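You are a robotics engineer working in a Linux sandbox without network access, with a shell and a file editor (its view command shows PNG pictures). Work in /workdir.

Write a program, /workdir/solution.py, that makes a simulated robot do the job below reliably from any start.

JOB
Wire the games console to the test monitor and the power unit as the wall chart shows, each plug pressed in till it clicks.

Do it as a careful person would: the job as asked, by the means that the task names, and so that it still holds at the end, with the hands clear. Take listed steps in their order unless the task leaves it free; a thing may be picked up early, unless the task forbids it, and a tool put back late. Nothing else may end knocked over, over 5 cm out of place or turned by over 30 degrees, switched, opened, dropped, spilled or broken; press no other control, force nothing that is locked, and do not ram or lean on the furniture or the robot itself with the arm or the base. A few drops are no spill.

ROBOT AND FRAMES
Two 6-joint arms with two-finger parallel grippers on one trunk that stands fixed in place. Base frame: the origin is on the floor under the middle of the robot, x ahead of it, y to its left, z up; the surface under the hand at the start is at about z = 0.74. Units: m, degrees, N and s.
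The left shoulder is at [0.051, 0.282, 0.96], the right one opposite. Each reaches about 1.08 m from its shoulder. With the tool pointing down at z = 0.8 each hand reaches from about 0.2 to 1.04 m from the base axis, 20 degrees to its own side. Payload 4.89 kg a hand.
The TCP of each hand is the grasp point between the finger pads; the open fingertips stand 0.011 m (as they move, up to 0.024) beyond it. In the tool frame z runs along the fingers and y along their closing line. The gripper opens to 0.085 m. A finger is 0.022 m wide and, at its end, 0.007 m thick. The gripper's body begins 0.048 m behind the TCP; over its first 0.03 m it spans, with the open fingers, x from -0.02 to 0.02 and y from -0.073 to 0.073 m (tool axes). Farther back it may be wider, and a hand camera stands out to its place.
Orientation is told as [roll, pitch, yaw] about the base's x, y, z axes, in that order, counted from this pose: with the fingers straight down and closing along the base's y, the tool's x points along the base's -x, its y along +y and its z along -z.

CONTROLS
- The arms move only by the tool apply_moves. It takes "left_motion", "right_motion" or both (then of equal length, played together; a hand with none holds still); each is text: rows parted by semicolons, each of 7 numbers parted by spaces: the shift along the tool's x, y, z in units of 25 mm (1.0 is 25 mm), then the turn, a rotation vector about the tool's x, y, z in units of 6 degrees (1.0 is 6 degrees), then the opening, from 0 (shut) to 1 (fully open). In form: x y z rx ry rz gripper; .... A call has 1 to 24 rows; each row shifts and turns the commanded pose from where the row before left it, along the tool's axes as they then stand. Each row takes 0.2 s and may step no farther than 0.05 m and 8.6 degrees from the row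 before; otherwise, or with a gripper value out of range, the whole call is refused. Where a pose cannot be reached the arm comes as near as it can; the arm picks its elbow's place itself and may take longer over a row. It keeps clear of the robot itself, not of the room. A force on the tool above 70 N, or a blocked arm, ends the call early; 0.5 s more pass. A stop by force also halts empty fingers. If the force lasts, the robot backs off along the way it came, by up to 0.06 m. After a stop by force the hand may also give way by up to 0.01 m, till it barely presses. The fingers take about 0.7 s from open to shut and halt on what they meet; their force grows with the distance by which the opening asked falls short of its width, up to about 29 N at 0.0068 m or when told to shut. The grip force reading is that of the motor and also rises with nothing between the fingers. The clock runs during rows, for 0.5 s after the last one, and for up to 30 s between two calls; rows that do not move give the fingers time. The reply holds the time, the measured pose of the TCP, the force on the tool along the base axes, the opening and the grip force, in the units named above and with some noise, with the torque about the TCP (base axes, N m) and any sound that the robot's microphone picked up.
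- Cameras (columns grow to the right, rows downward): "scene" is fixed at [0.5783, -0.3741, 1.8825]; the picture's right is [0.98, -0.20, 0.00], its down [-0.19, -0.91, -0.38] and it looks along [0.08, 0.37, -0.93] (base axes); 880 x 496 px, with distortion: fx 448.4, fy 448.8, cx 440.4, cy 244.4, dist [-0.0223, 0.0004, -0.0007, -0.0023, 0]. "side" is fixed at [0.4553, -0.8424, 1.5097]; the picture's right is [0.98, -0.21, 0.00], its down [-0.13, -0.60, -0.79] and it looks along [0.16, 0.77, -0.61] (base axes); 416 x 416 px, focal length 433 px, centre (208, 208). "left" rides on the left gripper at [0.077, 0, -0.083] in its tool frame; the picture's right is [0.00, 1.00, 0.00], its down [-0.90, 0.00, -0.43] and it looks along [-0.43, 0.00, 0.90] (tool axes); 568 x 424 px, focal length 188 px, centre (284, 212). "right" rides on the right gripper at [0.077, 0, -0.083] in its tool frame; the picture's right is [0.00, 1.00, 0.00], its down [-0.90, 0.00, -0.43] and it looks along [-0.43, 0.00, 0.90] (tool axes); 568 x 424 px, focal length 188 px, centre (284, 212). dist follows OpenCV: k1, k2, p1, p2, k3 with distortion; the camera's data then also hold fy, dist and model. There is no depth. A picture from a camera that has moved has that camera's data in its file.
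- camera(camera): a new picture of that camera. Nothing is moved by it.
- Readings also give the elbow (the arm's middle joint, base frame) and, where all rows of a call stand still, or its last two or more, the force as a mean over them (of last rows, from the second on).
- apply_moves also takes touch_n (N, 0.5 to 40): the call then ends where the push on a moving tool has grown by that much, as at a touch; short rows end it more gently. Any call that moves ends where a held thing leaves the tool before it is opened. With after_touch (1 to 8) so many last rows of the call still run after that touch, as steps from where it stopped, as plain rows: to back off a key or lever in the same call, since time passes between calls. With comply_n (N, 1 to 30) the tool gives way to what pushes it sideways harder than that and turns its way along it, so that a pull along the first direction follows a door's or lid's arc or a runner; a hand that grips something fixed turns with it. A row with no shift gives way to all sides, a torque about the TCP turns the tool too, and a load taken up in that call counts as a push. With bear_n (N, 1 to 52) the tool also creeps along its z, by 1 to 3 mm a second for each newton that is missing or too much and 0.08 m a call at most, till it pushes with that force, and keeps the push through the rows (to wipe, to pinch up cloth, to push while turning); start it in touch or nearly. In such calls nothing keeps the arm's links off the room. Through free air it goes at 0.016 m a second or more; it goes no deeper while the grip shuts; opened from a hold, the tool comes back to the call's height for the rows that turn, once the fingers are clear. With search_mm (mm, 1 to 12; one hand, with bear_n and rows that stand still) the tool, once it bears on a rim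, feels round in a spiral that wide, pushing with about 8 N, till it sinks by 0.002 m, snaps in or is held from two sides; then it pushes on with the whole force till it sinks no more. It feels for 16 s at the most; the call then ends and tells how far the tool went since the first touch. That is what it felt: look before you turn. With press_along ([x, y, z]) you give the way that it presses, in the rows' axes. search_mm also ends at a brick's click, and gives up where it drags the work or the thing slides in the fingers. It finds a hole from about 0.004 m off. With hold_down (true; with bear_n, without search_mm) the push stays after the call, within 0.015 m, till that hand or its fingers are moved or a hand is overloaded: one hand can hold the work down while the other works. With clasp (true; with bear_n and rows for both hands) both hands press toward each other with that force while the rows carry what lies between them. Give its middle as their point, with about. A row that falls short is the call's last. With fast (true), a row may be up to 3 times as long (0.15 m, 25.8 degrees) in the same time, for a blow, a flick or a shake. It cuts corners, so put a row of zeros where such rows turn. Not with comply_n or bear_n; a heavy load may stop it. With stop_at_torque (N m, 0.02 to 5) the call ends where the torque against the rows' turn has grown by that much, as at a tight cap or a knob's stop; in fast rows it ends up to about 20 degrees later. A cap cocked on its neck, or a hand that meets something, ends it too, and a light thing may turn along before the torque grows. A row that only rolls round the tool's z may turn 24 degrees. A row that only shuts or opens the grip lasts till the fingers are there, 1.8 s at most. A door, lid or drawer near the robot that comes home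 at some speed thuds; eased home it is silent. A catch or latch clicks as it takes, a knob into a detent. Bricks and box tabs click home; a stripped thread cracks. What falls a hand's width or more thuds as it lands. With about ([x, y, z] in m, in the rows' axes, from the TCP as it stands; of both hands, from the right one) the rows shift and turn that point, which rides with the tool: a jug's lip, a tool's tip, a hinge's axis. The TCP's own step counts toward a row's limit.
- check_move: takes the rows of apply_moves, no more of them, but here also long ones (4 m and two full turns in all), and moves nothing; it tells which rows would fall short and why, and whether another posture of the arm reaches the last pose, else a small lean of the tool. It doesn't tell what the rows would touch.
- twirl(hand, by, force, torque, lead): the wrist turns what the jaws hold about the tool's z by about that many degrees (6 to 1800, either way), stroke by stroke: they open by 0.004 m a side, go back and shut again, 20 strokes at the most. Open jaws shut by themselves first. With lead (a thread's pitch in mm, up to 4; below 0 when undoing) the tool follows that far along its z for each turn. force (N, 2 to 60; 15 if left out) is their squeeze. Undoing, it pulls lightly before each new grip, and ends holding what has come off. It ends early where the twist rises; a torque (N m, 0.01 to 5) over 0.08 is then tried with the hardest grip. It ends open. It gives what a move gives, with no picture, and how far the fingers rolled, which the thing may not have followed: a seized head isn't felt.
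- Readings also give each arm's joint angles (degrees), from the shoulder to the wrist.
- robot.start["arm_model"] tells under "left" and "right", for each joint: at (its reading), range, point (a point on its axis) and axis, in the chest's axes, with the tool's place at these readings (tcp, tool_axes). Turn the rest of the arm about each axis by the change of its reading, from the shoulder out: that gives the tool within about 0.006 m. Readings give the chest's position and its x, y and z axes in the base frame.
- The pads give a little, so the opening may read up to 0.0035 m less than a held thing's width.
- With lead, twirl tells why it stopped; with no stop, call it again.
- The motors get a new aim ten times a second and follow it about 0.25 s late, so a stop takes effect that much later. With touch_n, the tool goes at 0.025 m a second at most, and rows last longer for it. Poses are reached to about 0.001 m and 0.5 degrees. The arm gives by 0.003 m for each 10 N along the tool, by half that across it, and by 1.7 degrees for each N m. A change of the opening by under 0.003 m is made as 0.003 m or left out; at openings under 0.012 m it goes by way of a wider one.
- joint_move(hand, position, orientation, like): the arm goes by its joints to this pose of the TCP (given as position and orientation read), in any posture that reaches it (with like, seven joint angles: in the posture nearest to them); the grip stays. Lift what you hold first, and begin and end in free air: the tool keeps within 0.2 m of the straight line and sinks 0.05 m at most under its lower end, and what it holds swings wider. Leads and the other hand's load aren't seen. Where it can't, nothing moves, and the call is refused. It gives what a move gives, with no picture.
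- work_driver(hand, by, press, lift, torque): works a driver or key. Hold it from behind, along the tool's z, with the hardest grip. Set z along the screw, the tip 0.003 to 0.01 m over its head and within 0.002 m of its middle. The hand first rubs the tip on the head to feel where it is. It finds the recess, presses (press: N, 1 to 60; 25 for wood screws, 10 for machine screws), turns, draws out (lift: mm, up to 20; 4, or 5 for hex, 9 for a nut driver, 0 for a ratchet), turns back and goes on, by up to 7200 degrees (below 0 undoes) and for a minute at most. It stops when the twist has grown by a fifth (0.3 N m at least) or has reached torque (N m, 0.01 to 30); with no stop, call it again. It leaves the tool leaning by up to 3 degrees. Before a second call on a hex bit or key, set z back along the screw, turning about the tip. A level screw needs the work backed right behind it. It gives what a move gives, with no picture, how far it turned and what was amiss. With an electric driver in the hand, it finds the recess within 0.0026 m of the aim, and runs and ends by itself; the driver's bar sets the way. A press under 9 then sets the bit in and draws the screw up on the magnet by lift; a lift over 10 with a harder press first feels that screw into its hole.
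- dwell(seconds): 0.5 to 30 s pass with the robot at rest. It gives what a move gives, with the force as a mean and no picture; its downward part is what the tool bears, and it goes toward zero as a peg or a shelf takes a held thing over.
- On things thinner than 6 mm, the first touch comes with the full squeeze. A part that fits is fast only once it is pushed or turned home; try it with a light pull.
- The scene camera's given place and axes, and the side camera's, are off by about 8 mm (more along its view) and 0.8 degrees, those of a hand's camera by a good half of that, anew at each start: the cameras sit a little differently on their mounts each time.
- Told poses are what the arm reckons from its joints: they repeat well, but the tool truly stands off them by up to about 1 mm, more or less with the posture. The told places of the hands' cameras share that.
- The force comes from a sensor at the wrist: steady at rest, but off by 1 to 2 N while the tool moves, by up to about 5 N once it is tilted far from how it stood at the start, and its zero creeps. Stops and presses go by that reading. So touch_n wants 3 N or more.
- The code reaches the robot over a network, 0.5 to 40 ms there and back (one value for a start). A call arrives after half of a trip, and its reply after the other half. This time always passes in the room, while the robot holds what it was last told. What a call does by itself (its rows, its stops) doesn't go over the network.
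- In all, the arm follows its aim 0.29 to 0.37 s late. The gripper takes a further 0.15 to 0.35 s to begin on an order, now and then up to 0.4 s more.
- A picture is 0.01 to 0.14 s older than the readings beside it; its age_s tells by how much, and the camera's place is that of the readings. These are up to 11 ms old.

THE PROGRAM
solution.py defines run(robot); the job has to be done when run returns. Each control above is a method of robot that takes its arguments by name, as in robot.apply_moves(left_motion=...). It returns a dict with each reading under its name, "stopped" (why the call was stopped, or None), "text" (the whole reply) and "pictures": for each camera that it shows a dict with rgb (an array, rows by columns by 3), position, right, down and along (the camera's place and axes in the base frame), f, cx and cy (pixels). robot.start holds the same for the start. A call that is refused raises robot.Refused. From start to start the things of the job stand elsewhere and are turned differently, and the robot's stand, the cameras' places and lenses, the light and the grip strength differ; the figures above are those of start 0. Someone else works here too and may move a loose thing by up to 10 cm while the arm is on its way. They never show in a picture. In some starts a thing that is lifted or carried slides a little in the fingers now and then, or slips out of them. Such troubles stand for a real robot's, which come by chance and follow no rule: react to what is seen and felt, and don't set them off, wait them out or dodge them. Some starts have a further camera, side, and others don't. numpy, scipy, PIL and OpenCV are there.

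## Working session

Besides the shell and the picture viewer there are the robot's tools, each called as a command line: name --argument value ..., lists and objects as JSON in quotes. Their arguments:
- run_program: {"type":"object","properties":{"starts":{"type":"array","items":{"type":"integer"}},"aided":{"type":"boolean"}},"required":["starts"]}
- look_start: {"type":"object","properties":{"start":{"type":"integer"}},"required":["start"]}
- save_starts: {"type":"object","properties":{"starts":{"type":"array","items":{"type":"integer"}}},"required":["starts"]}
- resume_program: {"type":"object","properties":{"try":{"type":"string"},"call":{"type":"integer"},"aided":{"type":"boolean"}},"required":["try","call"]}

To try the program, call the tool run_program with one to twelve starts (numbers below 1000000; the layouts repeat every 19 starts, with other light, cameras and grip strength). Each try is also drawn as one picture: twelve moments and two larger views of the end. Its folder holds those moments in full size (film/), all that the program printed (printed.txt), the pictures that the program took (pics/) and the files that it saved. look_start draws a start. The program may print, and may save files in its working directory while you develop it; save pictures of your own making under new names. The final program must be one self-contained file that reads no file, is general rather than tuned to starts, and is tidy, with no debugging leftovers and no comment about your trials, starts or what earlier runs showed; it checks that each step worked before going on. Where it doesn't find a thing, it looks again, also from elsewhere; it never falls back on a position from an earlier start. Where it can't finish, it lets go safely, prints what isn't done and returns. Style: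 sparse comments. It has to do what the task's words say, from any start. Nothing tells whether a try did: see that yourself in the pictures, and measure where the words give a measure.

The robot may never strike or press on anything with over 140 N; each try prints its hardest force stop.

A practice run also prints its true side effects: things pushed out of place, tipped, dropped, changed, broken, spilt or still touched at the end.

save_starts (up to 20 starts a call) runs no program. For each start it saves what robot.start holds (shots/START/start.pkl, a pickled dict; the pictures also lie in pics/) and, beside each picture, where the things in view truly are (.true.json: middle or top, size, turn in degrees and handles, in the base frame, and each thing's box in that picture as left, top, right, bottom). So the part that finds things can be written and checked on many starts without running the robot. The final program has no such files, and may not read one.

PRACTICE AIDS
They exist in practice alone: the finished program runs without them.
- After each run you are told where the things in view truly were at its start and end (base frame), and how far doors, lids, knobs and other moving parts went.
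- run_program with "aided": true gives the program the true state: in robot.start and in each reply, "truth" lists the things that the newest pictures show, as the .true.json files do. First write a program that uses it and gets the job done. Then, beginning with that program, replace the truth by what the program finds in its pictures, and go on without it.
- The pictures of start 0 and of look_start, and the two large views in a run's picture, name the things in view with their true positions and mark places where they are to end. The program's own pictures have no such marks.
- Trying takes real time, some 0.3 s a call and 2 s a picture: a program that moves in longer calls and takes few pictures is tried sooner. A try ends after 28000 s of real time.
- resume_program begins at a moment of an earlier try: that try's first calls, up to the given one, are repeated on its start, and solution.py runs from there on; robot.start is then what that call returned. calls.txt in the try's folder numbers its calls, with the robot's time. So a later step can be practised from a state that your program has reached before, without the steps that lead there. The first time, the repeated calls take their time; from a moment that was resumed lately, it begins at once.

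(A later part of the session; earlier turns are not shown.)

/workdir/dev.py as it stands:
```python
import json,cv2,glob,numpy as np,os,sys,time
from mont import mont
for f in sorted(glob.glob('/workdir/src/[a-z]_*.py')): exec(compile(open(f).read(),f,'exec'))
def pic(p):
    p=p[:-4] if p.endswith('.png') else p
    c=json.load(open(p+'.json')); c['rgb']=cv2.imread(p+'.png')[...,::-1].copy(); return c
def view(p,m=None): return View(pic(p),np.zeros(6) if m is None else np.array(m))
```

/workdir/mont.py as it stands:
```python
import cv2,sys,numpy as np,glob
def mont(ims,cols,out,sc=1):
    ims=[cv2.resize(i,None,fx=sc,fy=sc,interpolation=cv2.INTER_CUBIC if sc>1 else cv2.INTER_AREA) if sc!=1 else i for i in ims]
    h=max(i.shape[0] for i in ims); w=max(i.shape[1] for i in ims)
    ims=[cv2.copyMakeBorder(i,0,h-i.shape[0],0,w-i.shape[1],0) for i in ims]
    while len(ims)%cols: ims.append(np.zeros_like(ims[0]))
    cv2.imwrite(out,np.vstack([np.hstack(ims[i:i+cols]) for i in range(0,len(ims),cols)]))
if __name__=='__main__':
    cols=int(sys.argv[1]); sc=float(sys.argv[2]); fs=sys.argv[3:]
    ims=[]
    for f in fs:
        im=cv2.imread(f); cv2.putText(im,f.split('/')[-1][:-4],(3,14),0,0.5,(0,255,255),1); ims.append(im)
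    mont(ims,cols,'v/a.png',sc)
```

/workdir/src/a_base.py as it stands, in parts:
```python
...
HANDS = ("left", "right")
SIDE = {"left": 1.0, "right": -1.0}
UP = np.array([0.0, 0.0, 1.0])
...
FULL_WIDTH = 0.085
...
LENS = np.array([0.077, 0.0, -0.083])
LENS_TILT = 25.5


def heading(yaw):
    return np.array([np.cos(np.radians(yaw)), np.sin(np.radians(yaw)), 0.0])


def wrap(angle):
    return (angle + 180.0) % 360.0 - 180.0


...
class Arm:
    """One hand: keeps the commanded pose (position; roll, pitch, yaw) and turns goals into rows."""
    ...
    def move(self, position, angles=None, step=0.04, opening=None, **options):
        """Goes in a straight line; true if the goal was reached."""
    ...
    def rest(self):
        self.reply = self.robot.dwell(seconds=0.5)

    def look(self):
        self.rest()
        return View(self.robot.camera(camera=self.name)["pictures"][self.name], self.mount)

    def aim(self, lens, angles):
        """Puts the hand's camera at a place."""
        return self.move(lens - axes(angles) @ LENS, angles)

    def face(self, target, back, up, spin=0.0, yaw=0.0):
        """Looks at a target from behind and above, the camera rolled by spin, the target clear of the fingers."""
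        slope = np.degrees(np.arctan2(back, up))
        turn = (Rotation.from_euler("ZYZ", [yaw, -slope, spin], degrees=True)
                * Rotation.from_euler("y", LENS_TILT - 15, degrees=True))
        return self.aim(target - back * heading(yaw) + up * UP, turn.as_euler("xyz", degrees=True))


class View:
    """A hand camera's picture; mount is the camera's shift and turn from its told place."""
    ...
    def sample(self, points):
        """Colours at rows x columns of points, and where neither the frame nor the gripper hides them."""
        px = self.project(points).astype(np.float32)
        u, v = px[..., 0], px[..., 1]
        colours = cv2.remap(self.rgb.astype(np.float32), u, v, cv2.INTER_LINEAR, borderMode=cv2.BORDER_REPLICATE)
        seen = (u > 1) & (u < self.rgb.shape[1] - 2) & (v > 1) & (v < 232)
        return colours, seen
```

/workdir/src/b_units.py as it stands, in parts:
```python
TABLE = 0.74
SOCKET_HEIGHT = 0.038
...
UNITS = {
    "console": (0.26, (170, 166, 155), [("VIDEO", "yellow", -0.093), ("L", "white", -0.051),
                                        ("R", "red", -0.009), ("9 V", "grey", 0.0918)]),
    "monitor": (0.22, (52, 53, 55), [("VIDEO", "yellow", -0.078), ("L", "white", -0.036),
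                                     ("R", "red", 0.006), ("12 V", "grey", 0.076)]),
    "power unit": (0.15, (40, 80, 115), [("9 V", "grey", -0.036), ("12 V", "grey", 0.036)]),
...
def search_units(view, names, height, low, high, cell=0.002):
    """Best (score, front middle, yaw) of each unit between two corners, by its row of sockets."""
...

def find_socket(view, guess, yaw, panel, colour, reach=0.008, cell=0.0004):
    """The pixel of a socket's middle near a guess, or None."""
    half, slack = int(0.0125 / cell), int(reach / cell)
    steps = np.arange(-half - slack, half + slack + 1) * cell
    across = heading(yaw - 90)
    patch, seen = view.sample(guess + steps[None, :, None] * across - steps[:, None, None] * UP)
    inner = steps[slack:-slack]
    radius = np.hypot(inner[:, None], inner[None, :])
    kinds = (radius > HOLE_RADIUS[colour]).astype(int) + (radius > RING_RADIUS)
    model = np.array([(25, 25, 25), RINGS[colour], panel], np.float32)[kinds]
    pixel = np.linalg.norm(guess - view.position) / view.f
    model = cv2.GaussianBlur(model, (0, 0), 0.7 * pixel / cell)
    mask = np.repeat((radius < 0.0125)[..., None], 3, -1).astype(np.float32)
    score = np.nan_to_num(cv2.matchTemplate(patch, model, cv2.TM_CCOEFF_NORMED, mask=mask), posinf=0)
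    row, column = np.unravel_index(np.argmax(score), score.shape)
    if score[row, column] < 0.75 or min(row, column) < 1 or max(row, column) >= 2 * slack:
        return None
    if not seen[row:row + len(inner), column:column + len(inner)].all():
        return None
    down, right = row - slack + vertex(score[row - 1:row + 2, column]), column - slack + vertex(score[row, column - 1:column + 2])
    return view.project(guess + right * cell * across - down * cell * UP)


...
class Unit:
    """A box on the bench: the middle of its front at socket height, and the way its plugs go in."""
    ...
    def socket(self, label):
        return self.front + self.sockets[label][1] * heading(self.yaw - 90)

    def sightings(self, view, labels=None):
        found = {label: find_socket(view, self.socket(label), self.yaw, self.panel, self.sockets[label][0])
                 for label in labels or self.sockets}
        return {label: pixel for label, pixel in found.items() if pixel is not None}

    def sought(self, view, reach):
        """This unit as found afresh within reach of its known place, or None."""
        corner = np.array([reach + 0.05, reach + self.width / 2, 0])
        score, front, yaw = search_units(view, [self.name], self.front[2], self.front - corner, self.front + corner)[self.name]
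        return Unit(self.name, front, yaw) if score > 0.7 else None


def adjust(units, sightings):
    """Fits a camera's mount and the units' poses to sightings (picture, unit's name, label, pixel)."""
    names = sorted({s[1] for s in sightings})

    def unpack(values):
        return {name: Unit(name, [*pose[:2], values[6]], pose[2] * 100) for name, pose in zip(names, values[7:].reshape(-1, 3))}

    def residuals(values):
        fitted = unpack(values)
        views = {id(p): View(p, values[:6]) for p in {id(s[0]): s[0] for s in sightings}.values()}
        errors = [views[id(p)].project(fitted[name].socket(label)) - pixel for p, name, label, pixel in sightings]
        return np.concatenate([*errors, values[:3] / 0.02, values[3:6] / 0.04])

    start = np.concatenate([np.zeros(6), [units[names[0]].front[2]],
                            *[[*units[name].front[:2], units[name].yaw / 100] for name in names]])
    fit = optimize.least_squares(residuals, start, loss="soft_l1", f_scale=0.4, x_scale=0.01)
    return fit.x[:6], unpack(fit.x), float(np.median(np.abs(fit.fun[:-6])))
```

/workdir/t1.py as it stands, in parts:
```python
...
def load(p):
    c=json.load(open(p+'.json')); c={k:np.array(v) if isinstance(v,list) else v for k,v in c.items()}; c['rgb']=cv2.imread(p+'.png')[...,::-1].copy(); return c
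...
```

View /workdir/v/a.png

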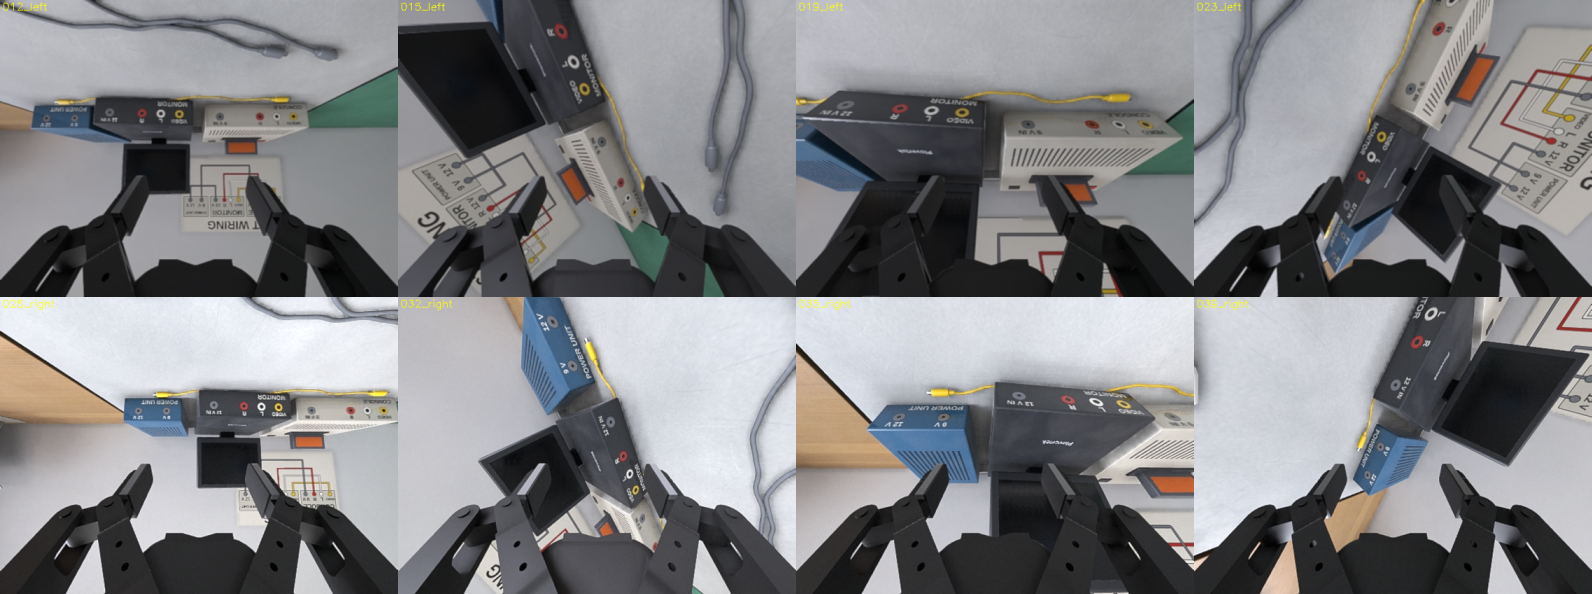

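```bash
cd /workdir; python3 - <<'EOF'
s=open('src/a_base.py').read()
s=s.replace('''        seen = (u > 1) & (u < self.rgb.shape[1] - 2) & (v > 1) & (v < 232)
''','''        gripper = np.interp(np.abs(u - self.centre[0]), *GRIPPER_OUTLINE)
        seen = (u > 1) & (u < self.rgb.shape[1] - 2) & (v > 1) & (v < gripper)
''')
s=s.replace('''LENS_TILT = 25.5
''','''LENS_TILT = 25.5
# The picture row where the open gripper may begin, by the distance from the middle column.
GRIPPER_OUTLINE = ([0, 48, 50, 110, 140, 205, 284], [335, 335, 228, 228, 280, 295, 380])
''')
open('src/a_base.py','w').write(s)
s=open('src/b_units.py').read()
i=s.index("    def sightings"); j=s.index("    def sought")
s=s[:i]+'''    def sightings(self, view, reach, labels=None):
        found = {label: find_socket(view, self.socket(label), self.yaw, self.panel, self.sockets[label][0], reach)
                 for label in labels or self.sockets}
        return {label: pixel for label, pixel in found.items() if pixel is not None}

'''+s[j:]
s=s.replace("reach=0.008, cell=0.0004","reach, cell=0.0005")
s+='''

def calibrate(units, pictures):
    """A camera's mount, the units' poses and the misfit in pixels, from several pictures of the sockets."""
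    mount, units, misfit = np.zeros(6), dict(units), np.inf
    for reach in (0.018, 0.005):
        sightings = [(picture, name, label, pixel) for picture in pictures for name, unit in units.items()
                     if np.linalg.norm(unit.front - picture["position"]) < 0.45
                     for label, pixel in unit.sightings(View(picture, mount), reach).items()]
        if len({id(s[0]) for s in sightings}) < 4 or len(sightings) < 14:
            return mount, units, np.inf
        mount, fitted, misfit = adjust(units, sightings)
        units.update(fitted)
    return mount, units, misfit
'''
s=s.replace("    return fit.x[:6], unpack(fit.x)","    adjust.last = fit, sightings\n    return fit.x[:6], unpack(fit.x)")
open('src/b_units.py','w').write(s)
EOF
cat > t7.py <<'EOF'
from dev import *
import pickle,collections
np.set_printoptions(precision=2,suppress=True,linewidth=200)
for d in sys.argv[1:]:
    fs=sorted(f for f in glob.glob(d+'/pics/*.png') if '000_' not in f)
    best={}
    for f in fs[:2]:
        for k,v in search_units(view(f),UNITS,TABLE+SOCKET_HEIGHT,(0.55,-0.75),(1.1,0.55)).items():
            if k not in best or v[0]>best[k][0]: best[k]=v
    units={k:Unit(k,v[1],v[2]) for k,v in best.items()}
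    log=pickle.load(open(d+'/log.pkl','rb'))
    print(d,{n:((np.array(v[0][0])-0.105*heading(v[0][1]+90))[:2]*1000,v[0][1]+90) for n,v in log['truth'].items()})
    for h,ff in (('left',fs[2:6]),('right',fs[6:10])):
        t=time.time(); m,U,res=calibrate(units,[pic(f) for f in ff])
        fit,S=adjust.last; C=np.sqrt(np.diag(np.linalg.inv(fit.jac.T@fit.jac)))*0.1
        print(' ',h,m[:3]*1000,np.degrees(m[3:]),len(S),'res %.2f'%res,'sd',C[:3]*1000,np.degrees(C[3:6]),'t %.1f'%(time.time()-t))
        print('     ',{n:((u.front*1000).round(1),round(u.yaw,1)) for n,u in U.items()})
EOF
python3 t7.py runs/009* runs/007*
```

```text
runs/009_start2 {'power unit': (array([ 800., -250.]), 0.0), 'games console': (array([753., 262.]), 0.0), 'test monitor': (array([766.06, -26.66]), 2.0)}
  left [ 2.68  0.88 -2.98] [ 0.49  0.15 -0.03] 24 res 0.07 sd [0.15 0.28 0.39] [0.07 0.03 0.03] t 0.7
      {'console': (array([753.3, 261.2, 777.6]), -0.3), 'monitor': (array([766.5, -27.4, 777.6]), 2.1), 'power unit': (array([ 802., -248.,  778.]), -4.0)}
  right [ 2.31 -2.64 -0.26] [ 0.04 -0.44 -0.28] 21 res 0.06 sd [0.16 0.24 0.37] [0.06 0.04 0.04] t 0.5
      {'console': (array([756., 258., 778.]), 0.0), 'monitor': (array([765.4, -26.6, 776.8]), 2.2), 'power unit': (array([ 800. , -248.9,  776.8]), 0.1)}
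runs/009_start4 {'power unit': (array([ 800., -350.]), 0.0), 'games console': (array([799., 145.]), 0.0), 'test monitor': (array([ 768.4 , -121.85]), -5.0)}
  left [ 2.7  -0.91  4.16] [ 0.17 -0.3   0.69] 25 res 0.10 sd [0.14 0.25 0.35] [0.06 0.03 0.03] t 0.7
      {'console': (array([799.2, 146.1, 779.3]), -1.3), 'monitor': (array([ 766.5, -120.8,  779.3]), -5.6), 'power unit': (array([ 784., -348.,  778.]), 0.0)}
  right [-1.3   5.42  0.86] [-0.04  0.45 -0.47] 21 res 0.14 sd [0.17 0.24 0.4 ] [0.06 0.04 0.04] t 0.7
      {'console': (array([782., 132., 778.]), -2.0), 'monitor': (array([ 767.1, -121.8,  777. ]), -4.1), 'power unit': (array([ 800.8, -349. ,  777. ]), 0.8)}
runs/007_start17 {'power unit': (array([ 733.26, -344.68]), -4.0), 'games console': (array([704.14, 142.5 ]), 3.0), 'test monitor': (array([ 721.14, -127.5 ]), 3.0)}
  left [-0.16 -2.4  -1.03] [-0.81 -0.14 -0.08] 25 res 0.09 sd [0.15 0.18 0.21] [0.03 0.03 0.03] t 0.7
      {'console': (array([703.1, 144.8, 778.2]), 2.8), 'monitor': (array([ 721.2, -125.8,  778.2]), 3.2), 'power unit': (array([ 732., -342.,  778.]), -6.0)}
  right [-0.06  3.85 -4.39] [ 0.36 -0.02  0.33] 19 res 0.07 sd [0.18 0.21 0.27] [0.04 0.04 0.04] t 0.6
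      {'console': (array([698., 146., 778.]), 2.0), 'monitor': (array([ 720.6, -126.4,  777.5]), 2.9), 'power unit': (array([ 732.6, -342.6,  777.5]), -4.5)}
runs/007_start8 {'power unit': (array([ 890.02, -393.83]), 1.0), 'games console': (array([900., 110.]), 0.0), 'test monitor': (array([ 900., -170.]), 0.0)}
  left [2.41 3.04 5.81] [ 0.03  0.65 -0.24] 25 res 0.09 sd [0.13 0.17 0.2 ] [0.03 0.03 0.03] t 0.7
      {'console': (array([900.9, 110.3, 778.2]), -0.0), 'monitor': (array([ 900.6, -169.5,  778.2]), -0.0), 'power unit': (array([ 890., -402.,  778.]), 0.0)}
  right [ 5.9  -2.8  -7.77] [-0.4   0.53 -0.2 ] 19 res 0.04 sd [0.19 0.22 0.27] [0.04 0.04 0.04] t 0.6
      {'console': (array([904.,  96., 778.]), 0.0), 'monitor': (array([ 900.4, -169.8,  778.8]), 0.1), 'power unit': (array([ 890.8, -393.4,  778.8]), 1.3)}
```

```bash
cd /workdir; cat > src/run_x.py <<'EOF'

def run(robot):
    a=Arm(robot,'right')
    a.move([0.72,-0.34,0.88],[0,0,0],opening=0)
    a.move([0.90,-0.35,0.86]); a.move([0.90,-0.35,0.80])
    a.move([0.90,-0.285,0.80],step=0.004)
    a.move([0.90,-0.35,0.80]); a.move([0.90,-0.35,0.88]); a.opening=FULL_WIDTH
    a.face(np.array([0.8,-0.2,0.778]),0.2,0.14); a.look()
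EOF
cat src/a_base.py src/b_units.py src/run_x.py > solution.py; tail -1 runs/006_start1/calls.txt
```

```text
116 138.4 s apply_moves
```

resume_program --try "006_start1" --call 116

```text
start 1: the program ran to its end; ended at 155 s after 9 calls; force stops 0; side effects: none; picture: runs/010_start1/film.png
truly, at the start (base frame, m): yellow phono lead middle [0.71, 0.119, 0.743]; yellow phono plug middle [0.719, 0.379, 0.746], turned 178.0 degrees; yellow phono plug middle [0.7, -0.142, 0.746], turned 178.0 degrees; white phono lead middle [0.663, -0.022, 0.743]; white phono plug middle [0.629, 0.23, 0.746], turned 177.0 degrees; white phono plug middle [0.717, -0.273, 0.746], turned -170.0 degrees; red phono lead middle [0.577, 0.009, 0.743]; red phono plug middle [0.525, 0.264, 0.746], turned -168.0 degrees; red phono plug middle [0.633, -0.245, 0.746], turned -167.0 degrees; grey supply lead middle [0.657, -0.087, 0.743]; grey supply plug middle [0.619, 0.165, 0.746], turned 177.0 degrees; grey supply plug middle [0.699, -0.342, 0.746], turned -174.0 degrees; grey supply lead middle [0.641, -0.048, 0.743]; grey supply plug middle [0.681, 0.211, 0.746], turned 173.0 degrees; grey supply plug middle [0.603, -0.307, 0.746], turned 173.0 degrees; power unit middle [0.856, -0.227, 0.773], turned -91.0 degrees
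truly, at the end (base frame, m): yellow phono lead middle [0.71, 0.119, 0.743]; yellow phono plug middle [0.719, 0.379, 0.746], turned 178.0 degrees; yellow phono plug middle [0.7, -0.142, 0.746], turned 178.0 degrees; white phono lead middle [0.663, -0.022, 0.743]; white phono plug middle [0.629, 0.23, 0.746], turned 177.0 degrees; white phono plug middle [0.717, -0.273, 0.746], turned -170.0 degrees; red phono lead middle [0.577, 0.009, 0.743]; red phono plug middle [0.525, 0.264, 0.746], turned -168.0 degrees; grey supply lead middle [0.657, -0.087, 0.743]; grey supply plug middle [0.619, 0.165, 0.746], turned 177.0 degrees; grey supply plug middle [0.699, -0.342, 0.746], turned -174.0 degrees; grey supply lead middle [0.641, -0.048, 0.743]; grey supply plug middle [0.681, 0.211, 0.746], turned 173.0 degrees; power unit middle [0.906, -0.203, 0.773], turned -90.0 degrees; test monitor middle [0.906, -0.011, 0.864], turned -90.0 degrees
```

```bash
cd /workdir
cat > src/run_collect2.py <<'EOF'

import pickle
def park(a): a.move([0.45,-0.07+SIDE[a.name]*0.55,1.0],[0,0,0],opening=FULL_WIDTH)
def run(robot):
    arms={h:Arm(robot,h) for h in HANDS}
    best={}
    for a in arms.values(): a.aim(np.array([0.42,-0.07+SIDE[a.name]*0.2,1.0]),[0,-42,0])
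    for a in arms.values():
        for k,v in search_units(a.look(),UNITS,TABLE+SOCKET_HEIGHT,(0.55,-0.75),(1.1,0.55)).items():
            if k not in best or v[0]>best[k][0]: best[k]=v
    units={k:Unit(k,v[1],v[2]) for k,v in best.items()}
    log={'truth':{},'top':[],'close':[],'plugs':[t for t in robot.start['truth'] if 'plug' in t['name']]}
    def snap(a):
        a.rest(); r=robot.camera(camera=a.name)
        for t in r.get('truth',[]):
            if 'plug' not in t['name'] and 'lead' not in t['name']: log['truth'].setdefault(t['name'],[]).append((t['centre'],t['yaw']))
        return r['pictures'][a.name]
    for h,other,names in (('left','right',('console','monitor')),('right','left',('monitor','power unit'))):
        a=arms[h]; park(arms[other])
        T=np.mean([units[n].front for n in names],0)
        P=[]
        for back,up,spin,yaw in ((0.28,0.12,0,0),(0.21,0.14,45,30),(0.11,0.17,0,0),(0.21,0.14,-45,-30)):
            a.face(T,back,up,spin,yaw); P.append(snap(a))
        a.mount,fit,res=calibrate(units,P)
        units.update({n:fit[n] for n in names})
        log[h]=(a.mount,{n:(fit[n].front,fit[n].yaw) for n in names},res)
        mid=units['monitor'].front
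        a.aim(np.array([mid[0]-0.10,mid[1]+SIDE[h]*0.22,1.04]),[0,15,0]); log['top'].append((h,snap(a)))
        for t in log['plugs']:
            c=np.array(t['centre'])
            if (c[1]-mid[1])*SIDE[h]>0 and t['name'][0] in 'gw':
                yaw=wrap(t['yaw']+90); yaw=yaw if yaw*SIDE[h]>0 else wrap(yaw+180)
                a.move(c+0.02*heading(yaw)+0.1*UP,[0,0,yaw]); log['close'].append((h,snap(a),t))
        a.move(a.position+0.08*UP)
    pickle.dump(log,open('log.pkl','wb'))
EOF
cat src/a_base.py src/b_units.py src/run_collect2.py > solution.py
```

```text
(no output)
```

run_program --starts '[5,6,7,9,12,14,15,18]' --aided true

```text
start 5: the program crashed; ended at 40 s after 31 calls; force stops 0; side effects: none; picture: runs/011_start5/film.png
truly, at the start (base frame, m): yellow phono lead middle [0.756, -0.051, 0.743]; yellow phono plug middle [0.756, 0.209, 0.746], turned -180.0 degrees; yellow phono plug middle [0.757, -0.312, 0.746], turned -180.0 degrees; white phono lead middle [0.781, 0.018, 0.743]; white phono plug middle [0.78, 0.278, 0.746], turned -180.0 degrees; white phono plug middle [0.784, -0.243, 0.746], turned -180.0 degrees; red phono lead middle [0.641, -0.015, 0.743]; red phono plug middle [0.606, 0.243, 0.746], turned -172.0 degrees; red phono plug middle [0.679, -0.273, 0.746], turned -172.0 degrees; grey supply lead middle [0.703, -0.11, 0.743]; grey supply plug middle [0.681, 0.151, 0.746], turned -175.0 degrees; grey supply plug middle [0.727, -0.37, 0.746], turned -175.0 degrees; grey supply lead middle [0.557, -0.044, 0.743]; grey supply plug middle [0.531, 0.216, 0.746], turned -174.0 degrees; grey supply plug middle [0.586, -0.303, 0.746], turned -174.0 degrees
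truly, at the end (base frame, m): yellow phono lead middle [0.756, -0.051, 0.743]; yellow phono plug middle [0.756, 0.209, 0.746], turned -180.0 degrees; yellow phono plug middle [0.757, -0.312, 0.746], turned -180.0 degrees; white phono lead middle [0.781, 0.018, 0.743]; white phono plug middle [0.78, 0.278, 0.746], turned -180.0 degrees; white phono plug middle [0.784, -0.243, 0.746], turned -180.0 degrees; red phono lead middle [0.641, -0.015, 0.743]; red phono plug middle [0.606, 0.243, 0.746], turned -172.0 degrees; red phono plug middle [0.679, -0.273, 0.746], turned -172.0 degrees; grey supply lead middle [0.703, -0.11, 0.743]; grey supply plug middle [0.681, 0.151, 0.746], turned -175.0 degrees; grey supply plug middle [0.727, -0.37, 0.746], turned -175.0 degrees; grey supply lead middle [0.557, -0.044, 0.743]; grey supply plug middle [0.531, 0.216, 0.746], turned -174.0 degrees; grey supply plug middle [0.586, -0.303, 0.746], turned -174.0 degrees; duster middle [0.66, -0.745, 0.762], its own corners [[0.633, -0.8, 0.741], [0.546, -0.725, 0.741], [0.68, -0.771, 0.792], [0.749, -0.816, 0.743]], 20% lying open
Traceback (most recent call last):
  File "solution.py", line 298, in run
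    a.move(c+0.02*heading(yaw)+0.1*UP,[0,0,yaw]); log['close'].append((h,snap(a),t))
                                                                         ~~~~^^^
  File "solution.py", line 281, in snap
    if 'plug' not in t['name'] and 'lead' not in t['name']: log['truth'].setdefault(t['name'],[]).append((t['centre'],t['yaw']))
                                                                                                                      ~^^^^^^^
KeyError: 'yaw'

start 6: the program crashed; ended at 13 s after 10 calls; force stops 0; side effects: none; picture: runs/011_start6/film.png
truly, at the start (base frame, m): yellow phono lead middle [0.71, 0.095, 0.743]; yellow phono plug middle [0.707, 0.356, 0.746], turned -179.0 degrees; yellow phono plug middle [0.712, -0.165, 0.746], turned -179.0 degrees; white phono lead middle [0.588, 0.036, 0.743]; white phono plug middle [0.58, 0.296, 0.746], turned -178.0 degrees; white phono plug middle [0.596, -0.224, 0.746], turned 180.0 degrees; red phono lead middle [0.554, 0.103, 0.743]; red phono plug middle [0.539, 0.361, 0.746], turned -177.0 degrees; red phono plug middle [0.582, -0.152, 0.746], turned -164.0 degrees; grey supply lead middle [0.633, -0.051, 0.743]; grey supply plug middle [0.658, 0.209, 0.746], turned 175.0 degrees; grey supply plug middle [0.612, -0.312, 0.746], turned 175.0 degrees; grey supply lead middle [0.565, -0.013, 0.744]; grey supply plug middle [0.618, 0.226, 0.746], turned 143.0 degrees; grey supply plug middle [0.584, -0.272, 0.746], turned -177.0 degrees; power unit middle [0.87, -0.239, 0.773], turned -94.0 degrees
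truly, at the end (base frame, m): yellow phono lead middle [0.71, 0.095, 0.743]; yellow phono plug middle [0.707, 0.356, 0.746], turned -179.0 degrees; yellow phono plug middle [0.712, -0.165, 0.746], turned -179.0 degrees; white phono lead middle [0.588, 0.036, 0.743]; white phono plug middle [0.58, 0.296, 0.746], turned -178.0 degrees; white phono plug middle [0.596, -0.224, 0.746], turned 180.0 degrees; red phono lead middle [0.554, 0.103, 0.743]; red phono plug middle [0.539, 0.361, 0.746], turned -177.0 degrees; red phono plug middle [0.582, -0.152, 0.746], turned -164.0 degrees; grey supply lead middle [0.633, -0.051, 0.743]; grey supply plug middle [0.658, 0.209, 0.746], turned 175.0 degrees; grey supply plug middle [0.612, -0.312, 0.746], turned 175.0 degrees; grey supply lead middle [0.565, -0.013, 0.744]; grey supply plug middle [0.618, 0.226, 0.746], turned 143.0 degrees; grey supply plug middle [0.584, -0.272, 0.746], turned -177.0 degrees; duster middle [0.61, -0.645, 0.762], its own corners [[0.583, -0.699, 0.741], [0.497, -0.625, 0.741], [0.63, -0.671, 0.792], [0.699, -0.716, 0.743]], 20% lying open
Traceback (most recent call last):
  File "solution.py", line 288, in run
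    a.face(T,back,up,spin,yaw); P.append(snap(a))
                                         ~~~~^^^
  File "solution.py", line 281, in snap
    if 'plug' not in t['name'] and 'lead' not in t['name']: log['truth'].setdefault(t['name'],[]).append((t['centre'],t['yaw']))
                                                                                                                      ~^^^^^^^
KeyError: 'yaw'

start 7: the program crashed; ended at 13 s after 10 calls; force stops 0; side effects: none; picture: runs/011_start7/film.png
truly, at the start (base frame, m): yellow phono lead middle [0.765, 0.063, 0.743]; yellow phono plug middle [0.743, 0.322, 0.746], turned -175.0 degrees; yellow phono plug middle [0.788, -0.197, 0.746], turned -175.0 degrees; white phono lead middle [0.658, -0.006, 0.743]; white phono plug middle [0.644, 0.254, 0.746], turned -177.0 degrees; white phono plug middle [0.674, -0.266, 0.746], turned -177.0 degrees; red phono lead middle [0.67, 0.107, 0.743]; red phono plug middle [0.704, 0.363, 0.746], turned 174.0 degrees; red phono plug middle [0.631, -0.147, 0.746], turned 176.0 degrees; grey supply lead middle [0.594, 0.06, 0.743]; grey supply plug middle [0.639, 0.318, 0.746], turned 171.0 degrees; grey supply plug middle [0.553, -0.198, 0.746], turned 171.0 degrees; grey supply lead middle [0.723, -0.036, 0.743]; grey supply plug middle [0.691, 0.223, 0.746], turned -173.0 degrees; grey supply plug middle [0.758, -0.295, 0.746], turned -173.0 degrees
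truly, at the end (base frame, m): yellow phono lead middle [0.765, 0.063, 0.743]; yellow phono plug middle [0.743, 0.322, 0.746], turned -175.0 degrees; yellow phono plug middle [0.788, -0.197, 0.746], turned -175.0 degrees; white phono lead middle [0.658, -0.006, 0.743]; white phono plug middle [0.644, 0.254, 0.746], turned -177.0 degrees; white phono plug middle [0.674, -0.266, 0.746], turned -177.0 degrees; red phono lead middle [0.67, 0.107, 0.743]; red phono plug middle [0.704, 0.363, 0.746], turned 174.0 degrees; red phono plug middle [0.631, -0.147, 0.746], turned 176.0 degrees; grey supply lead middle [0.594, 0.06, 0.743]; grey supply plug middle [0.639, 0.318, 0.746], turned 171.0 degrees; grey supply plug middle [0.553, -0.198, 0.746], turned 171.0 degrees; grey supply lead middle [0.723, -0.036, 0.743]; grey supply plug middle [0.691, 0.223, 0.746], turned -173.0 degrees; grey supply plug middle [0.758, -0.295, 0.746], turned -173.0 degrees; duster middle [0.66, -0.645, 0.762], its own corners [[0.633, -0.7, 0.741], [0.546, -0.625, 0.741], [0.68, -0.671, 0.792], [0.749, -0.716, 0.743]], 20% lying open
Traceback (most recent call last):
  File "solution.py", line 288, in run
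    a.face(T,back,up,spin,yaw); P.append(snap(a))
                                         ~~~~^^^
  File "solution.py", line 281, in snap
    if 'plug' not in t['name'] and 'lead' not in t['name']: log['truth'].setdefault(t['name'],[]).append((t['centre'],t['yaw']))
                                                                                                                      ~^^^^^^^
KeyError: 'yaw'

start 9: the program ran to its end; ended at 78 s after 58 calls; force stops 0; side effects: none; picture: runs/011_start9/film.png
truly, at the start (base frame, m): yellow phono lead middle [0.819, -0.06, 0.743]; yellow phono plug middle [0.816, 0.2, 0.746], turned -179.0 degrees; yellow phono plug middle [0.823, -0.321, 0.746], turned -179.0 degrees; white phono lead middle [0.703, -0.026, 0.743]; white phono plug middle [0.693, 0.234, 0.746], turned -178.0 degrees; white phono plug middle [0.715, -0.286, 0.746], turned -177.0 degrees; red phono lead middle [0.627, -0.05, 0.743]; red phono plug middle [0.654, 0.209, 0.746], turned 174.0 degrees; red phono plug middle [0.603, -0.31, 0.746], turned 174.0 degrees; grey supply lead middle [0.732, -0.131, 0.743]; grey supply plug middle [0.767, 0.128, 0.746], turned 173.0 degrees; grey supply plug middle [0.701, -0.391, 0.746], turned 173.0 degrees; grey supply lead middle [0.582, -0.141, 0.743]; grey supply plug middle [0.583, 0.12, 0.746], turned -180.0 degrees; grey supply plug middle [0.584, -0.403, 0.746], turned -180.0 degrees
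truly, at the end (base frame, m): yellow phono lead middle [0.819, -0.06, 0.743]; yellow phono plug middle [0.816, 0.2, 0.746], turned -179.0 degrees; yellow phono plug middle [0.823, -0.321, 0.746], turned -179.0 degrees; white phono lead middle [0.703, -0.026, 0.743]; white phono plug middle [0.693, 0.234, 0.746], turned -178.0 degrees; white phono plug middle [0.715, -0.286, 0.746], turned -177.0 degrees; red phono lead middle [0.627, -0.05, 0.743]; red phono plug middle [0.654, 0.209, 0.746], turned 174.0 degrees; red phono plug middle [0.603, -0.31, 0.746], turned 174.0 degrees; grey supply lead middle [0.732, -0.131, 0.743]; grey supply plug middle [0.767, 0.128, 0.746], turned 173.0 degrees; grey supply plug middle [0.701, -0.391, 0.746], turned 173.0 degrees; grey supply lead middle [0.582, -0.141, 0.743]; grey supply plug middle [0.583, 0.12, 0.746], turned -180.0 degrees; grey supply plug middle [0.584, -0.403, 0.746], turned -180.0 degrees; power unit middle [0.97, -0.414, 0.773], turned -94.0 degrees

start 12: the program crashed; ended at 12 s after 10 calls; force stops 0; side effects: none; picture: runs/011_start12/film.png
truly, at the start (base frame, m): yellow phono lead middle [0.702, -0.063, 0.743]; yellow phono plug middle [0.7, 0.197, 0.746], turned -180.0 degrees; yellow phono plug middle [0.704, -0.324, 0.746], turned -180.0 degrees; white phono lead middle [0.585, -0.021, 0.744]; white phono plug middle [0.564, 0.235, 0.746], turned -179.0 degrees; white phono plug middle [0.621, -0.275, 0.746], turned -167.0 degrees; red phono lead middle [0.54, 0.0, 0.743]; red phono plug middle [0.601, 0.251, 0.746], turned 165.0 degrees; red phono plug middle [0.486, -0.254, 0.746], turned 168.0 degrees; grey supply lead middle [0.617, -0.077, 0.744];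 grey supply plug middle [0.567, 0.179, 0.753], turned -163.0 degrees; grey supply plug middle [0.635, -0.336, 0.746], turned -179.0 degrees; grey supply lead middle [0.611, -0.121, 0.743]; grey supply plug middle [0.598, 0.14, 0.746], turned -172.0 degrees; grey supply plug middle [0.614, -0.381, 0.746], turned -177.0 degrees
truly, at the end (base frame, m): yellow phono lead middle [0.702, -0.063, 0.743]; yellow phono plug middle [0.7, 0.197, 0.746], turned -180.0 degrees; yellow phono plug middle [0.704, -0.324, 0.746], turned -180.0 degrees; white phono lead middle [0.585, -0.021, 0.744]; white phono plug middle [0.564, 0.235, 0.746], turned -179.0 degrees; white phono plug middle [0.621, -0.275, 0.746], turned -167.0 degrees; red phono lead middle [0.54, 0.0, 0.743]; red phono plug middle [0.601, 0.251, 0.746], turned 165.0 degrees; red phono plug middle [0.486, -0.254, 0.746], turned 168.0 degrees; grey supply lead middle [0.617, -0.077, 0.744]; grey supply plug middle [0.567, 0.179, 0.753], turned -163.0 degrees; grey supply plug middle [0.635, -0.336, 0.746], turned -179.0 degrees; grey supply lead middle [0.611, -0.121, 0.743]; grey supply plug middle [0.598, 0.14, 0.746], turned -172.0 degrees; grey supply plug middle [0.614, -0.381, 0.746], turned -177.0 degrees; duster middle [0.61, -0.745, 0.762], its own corners [[0.583, -0.8, 0.741], [0.496, -0.725, 0.741], [0.63, -0.771, 0.792], [0.699, -0.816, 0.743]], 20% lying open
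Traceback (most recent call last):
  File "solution.py", line 288, in run
    a.face(T,back,up,spin,yaw); P.append(snap(a))
                                         ~~~~^^^
  File "solution.py", line 281, in snap
    if 'plug' not in t['name'] and 'lead' not in t['name']: log['truth'].setdefault(t['name'],[]).append((t['centre'],t['yaw']))
                                                                                                                      ~^^^^^^^
KeyError: 'yaw'

start 14: the program crashed; ended at 13 s after 10 calls; force stops 0; side effects: none; picture: runs/011_start14/film.png
truly, at the start (base frame, m): yellow phono lead middle [0.661, 0.018, 0.743]; yellow phono plug middle [0.694, 0.275, 0.746], turned 172.0 degrees; yellow phono plug middle [0.598, -0.233, 0.746], turned 160.0 degrees; white phono lead middle [0.614, -0.052, 0.743]; white phono plug middle [0.631, 0.205, 0.746], turned 170.0 degrees; white phono plug middle [0.57, -0.305, 0.746], turned 168.0 degrees; red phono lead middle [0.567, 0.016, 0.743]; red phono plug middle [0.572, 0.274, 0.746], turned 179.0 degrees; red phono plug middle [0.53, -0.238, 0.746], turned 170.0 degrees; grey supply lead middle [0.641, -0.105, 0.743]; grey supply plug middle [0.633, 0.152, 0.746], turned 177.0 degrees; grey supply plug middle [0.635, -0.362, 0.746], turned 177.0 degrees; grey supply lead middle [0.573, -0.186, 0.743]; grey supply plug middle [0.525, 0.064, 0.746], turned 179.0 degrees; grey supply plug middle [0.632, -0.438, 0.746], turned -164.0 degrees; power unit middle [0.848, -0.333, 0.773], turned -88.0 degrees
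truly, at the end (base frame, m): yellow phono lead middle [0.661, 0.018, 0.743]; yellow phono plug middle [0.694, 0.275, 0.746], turned 172.0 degrees; yellow phono plug middle [0.598, -0.233, 0.746], turned 160.0 degrees; white phono lead middle [0.614, -0.052, 0.743]; white phono plug middle [0.631, 0.205, 0.746], turned 170.0 degrees; white phono plug middle [0.57, -0.305, 0.746], turned 168.0 degrees; red phono lead middle [0.567, 0.016, 0.743]; red phono plug middle [0.572, 0.274, 0.746], turned 179.0 degrees; red phono plug middle [0.53, -0.238, 0.746], turned 170.0 degrees; grey supply lead middle [0.641, -0.105, 0.743]; grey supply plug middle [0.633, 0.152, 0.746], turned 177.0 degrees; grey supply plug middle [0.635, -0.362, 0.746], turned 177.0 degrees; grey supply lead middle [0.573, -0.186, 0.743]; grey supply plug middle [0.525, 0.064, 0.746], turned 179.0 degrees; grey supply plug middle [0.632, -0.438, 0.746], turned -164.0 degrees; duster middle [0.61, -0.745, 0.762], its own corners [[0.583, -0.799, 0.741], [0.497, -0.725, 0.741], [0.63, -0.771, 0.792], [0.699, -0.816, 0.743]], 20% lying open
Traceback (most recent call last):
  File "solution.py", line 288, in run
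    a.face(T,back,up,spin,yaw); P.append(snap(a))
                                         ~~~~^^^
  File "solution.py", line 281, in snap
    if 'plug' not in t['name'] and 'lead' not in t['name']: log['truth'].setdefault(t['name'],[]).append((t['centre'],t['yaw']))
                                                                                                                      ~^^^^^^^
KeyError: 'yaw'

start 15: the program ran to its end; ended at 73 s after 58 calls; force stops 0; side effects: none; picture: runs/011_start15/film.png
truly, at the start (base frame, m): yellow phono lead middle [0.752, -0.111, 0.743]; yellow phono plug middle [0.762, 0.149, 0.746], turned 178.0 degrees; yellow phono plug middle [0.743, -0.371, 0.746], turned 179.0 degrees; white phono lead middle [0.727, -0.201, 0.743]; white phono plug middle [0.806, 0.019, 0.746], turned 126.0 degrees; white phono plug middle [0.752, -0.456, 0.746], turned -171.0 degrees; red phono lead middle [0.565, -0.1, 0.743]; red phono plug middle [0.598, 0.159, 0.746], turned 173.0 degrees; red phono plug middle [0.535, -0.358, 0.746], turned 173.0 degrees; grey supply lead middle [0.684, -0.088, 0.743]; grey supply plug middle [0.73, 0.167, 0.746], turned 171.0 degrees; grey supply plug middle [0.631, -0.341, 0.746], turned 171.0 degrees; grey supply lead middle [0.633, -0.118, 0.743]; grey supply plug middle [0.689, 0.137, 0.746], turned 167.0 degrees; grey supply plug middle [0.58, -0.374, 0.746], turned 168.0 degrees; power unit middle [0.918, -0.396, 0.773], turned -96.0 degrees
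truly, at the end (base frame, m): yellow phono lead middle [0.752, -0.111, 0.743]; yellow phono plug middle [0.762, 0.149, 0.746], turned 178.0 degrees; yellow phono plug middle [0.743, -0.371, 0.746], turned 179.0 degrees; white phono lead middle [0.727, -0.201, 0.743]; white phono plug middle [0.806, 0.019, 0.746], turned 126.0 degrees; white phono plug middle [0.752, -0.456, 0.746], turned -171.0 degrees; red phono lead middle [0.565, -0.1, 0.743]; red phono plug middle [0.598, 0.159, 0.746], turned 173.0 degrees; red phono plug middle [0.535, -0.358, 0.746], turned 173.0 degrees; grey supply lead middle [0.684, -0.088, 0.743]; grey supply plug middle [0.73, 0.167, 0.746], turned 171.0 degrees; grey supply plug middle [0.631, -0.341, 0.746], turned 171.0 degrees; grey supply lead middle [0.633, -0.118, 0.743]; grey supply plug middle [0.689, 0.137, 0.746], turned 167.0 degrees; grey supply plug middle [0.58, -0.374, 0.746], turned 168.0 degrees; power unit middle [0.918, -0.396, 0.773], turned -96.0 degrees

start 18: the program crashed; ended at 13 s after 10 calls; force stops 0; side effects: none; picture: runs/011_start18/film.png
truly, at the start (base frame, m): yellow phono lead middle [0.633, 0.072, 0.743]; yellow phono plug middle [0.694, 0.324, 0.746], turned 170.0 degrees; yellow phono plug middle [0.572, -0.179, 0.746], turned 174.0 degrees; white phono lead middle [0.58, 0.034, 0.743]; white phono plug middle [0.518, 0.287, 0.746], turned -168.0 degrees; white phono plug middle [0.642, -0.219, 0.746], turned -168.0 degrees; red phono lead middle [0.527, -0.008, 0.743]; red phono plug middle [0.582, 0.245, 0.746], turned 165.0 degrees; red phono plug middle [0.485, -0.265, 0.746], turned 169.0 degrees; grey supply lead middle [0.693, -0.016, 0.743];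 grey supply plug middle [0.705, 0.245, 0.746], turned 178.0 degrees; grey supply plug middle [0.684, -0.277, 0.746], turned 178.0 degrees; grey supply lead middle [0.539, -0.07, 0.743]; grey supply plug middle [0.626, 0.175, 0.746], turned 155.0 degrees; grey supply plug middle [0.488, -0.326, 0.746], turned 169.0 degrees; games console middle [0.84, 0.206, 0.802], turned -93.0 degrees
truly, at the end (base frame, m): yellow phono lead middle [0.633, 0.072, 0.743]; yellow phono plug middle [0.694, 0.324, 0.746], turned 170.0 degrees; yellow phono plug middle [0.572, -0.179, 0.746], turned 174.0 degrees; white phono lead middle [0.58, 0.034, 0.743]; white phono plug middle [0.518, 0.287, 0.746], turned -168.0 degrees; white phono plug middle [0.642, -0.219, 0.746], turned -168.0 degrees; red phono lead middle [0.527, -0.008, 0.743]; red phono plug middle [0.582, 0.245, 0.746], turned 165.0 degrees; red phono plug middle [0.485, -0.265, 0.746], turned 169.0 degrees; grey supply lead middle [0.693, -0.016, 0.743]; grey supply plug middle [0.705, 0.245, 0.746], turned 178.0 degrees; grey supply plug middle [0.684, -0.277, 0.746], turned 178.0 degrees; grey supply lead middle [0.539, -0.07, 0.743]; grey supply plug middle [0.626, 0.175, 0.746], turned 155.0 degrees; grey supply plug middle [0.488, -0.326, 0.746], turned 169.0 degrees; duster middle [0.56, -0.695, 0.762], its own corners [[0.533, -0.75, 0.741], [0.446, -0.675, 0.741], [0.58, -0.721, 0.792], [0.649, -0.766, 0.743]], 20% lying open
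Traceback (most recent call last):
  File "solution.py", line 288, in run
    a.face(T,back,up,spin,yaw); P.append(snap(a))
                                         ~~~~^^^
  File "solution.py", line 281, in snap
    if 'plug' not in t['name'] and 'lead' not in t['name']: log['truth'].setdefault(t['name'],[]).append((t['centre'],t['yaw']))
                                                                                                                      ~^^^^^^^
KeyError: 'yaw'
```

```bash
cd /workdir; cat > t4.py <<'EOF'
from dev import *
import pickle
np.set_printoptions(precision=1,suppress=True,linewidth=200)
N={'console':'games console','monitor':'test monitor','power unit':'power unit'}
for d in sys.argv[1:]:
    log=pickle.load(open(d+'/log.pkl','rb')); o=d[5:]
    for h in HANDS:
        m,f,res=log[h]; o+=' | %s %.2f'%(h[0],res)
        for n,(p,y) in f.items():
            o+=' %s %.3f z%.1f'%(n[0],p[0]+0.105,p[2]*1000-778)
            if N[n] in log['truth']:
                c,yaw=log['truth'][N[n]][0]; o+=str((p-(np.array(c)-0.105*heading(yaw+90)))[:2]*1000)
    print(o)
EOF
python3 t4.py runs/011*
```

```text
Traceback (most recent call last):
  File "/workdir/t4.py", line 6, in <module>
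    log=pickle.load(open(d+'/log.pkl','rb')); o=d[5:]
                    ~~~~^^^^^^^^^^^^^^^^^^^
FileNotFoundError: [Errno 2] No such file or directory: 'runs/011_start12/log.pkl'
```

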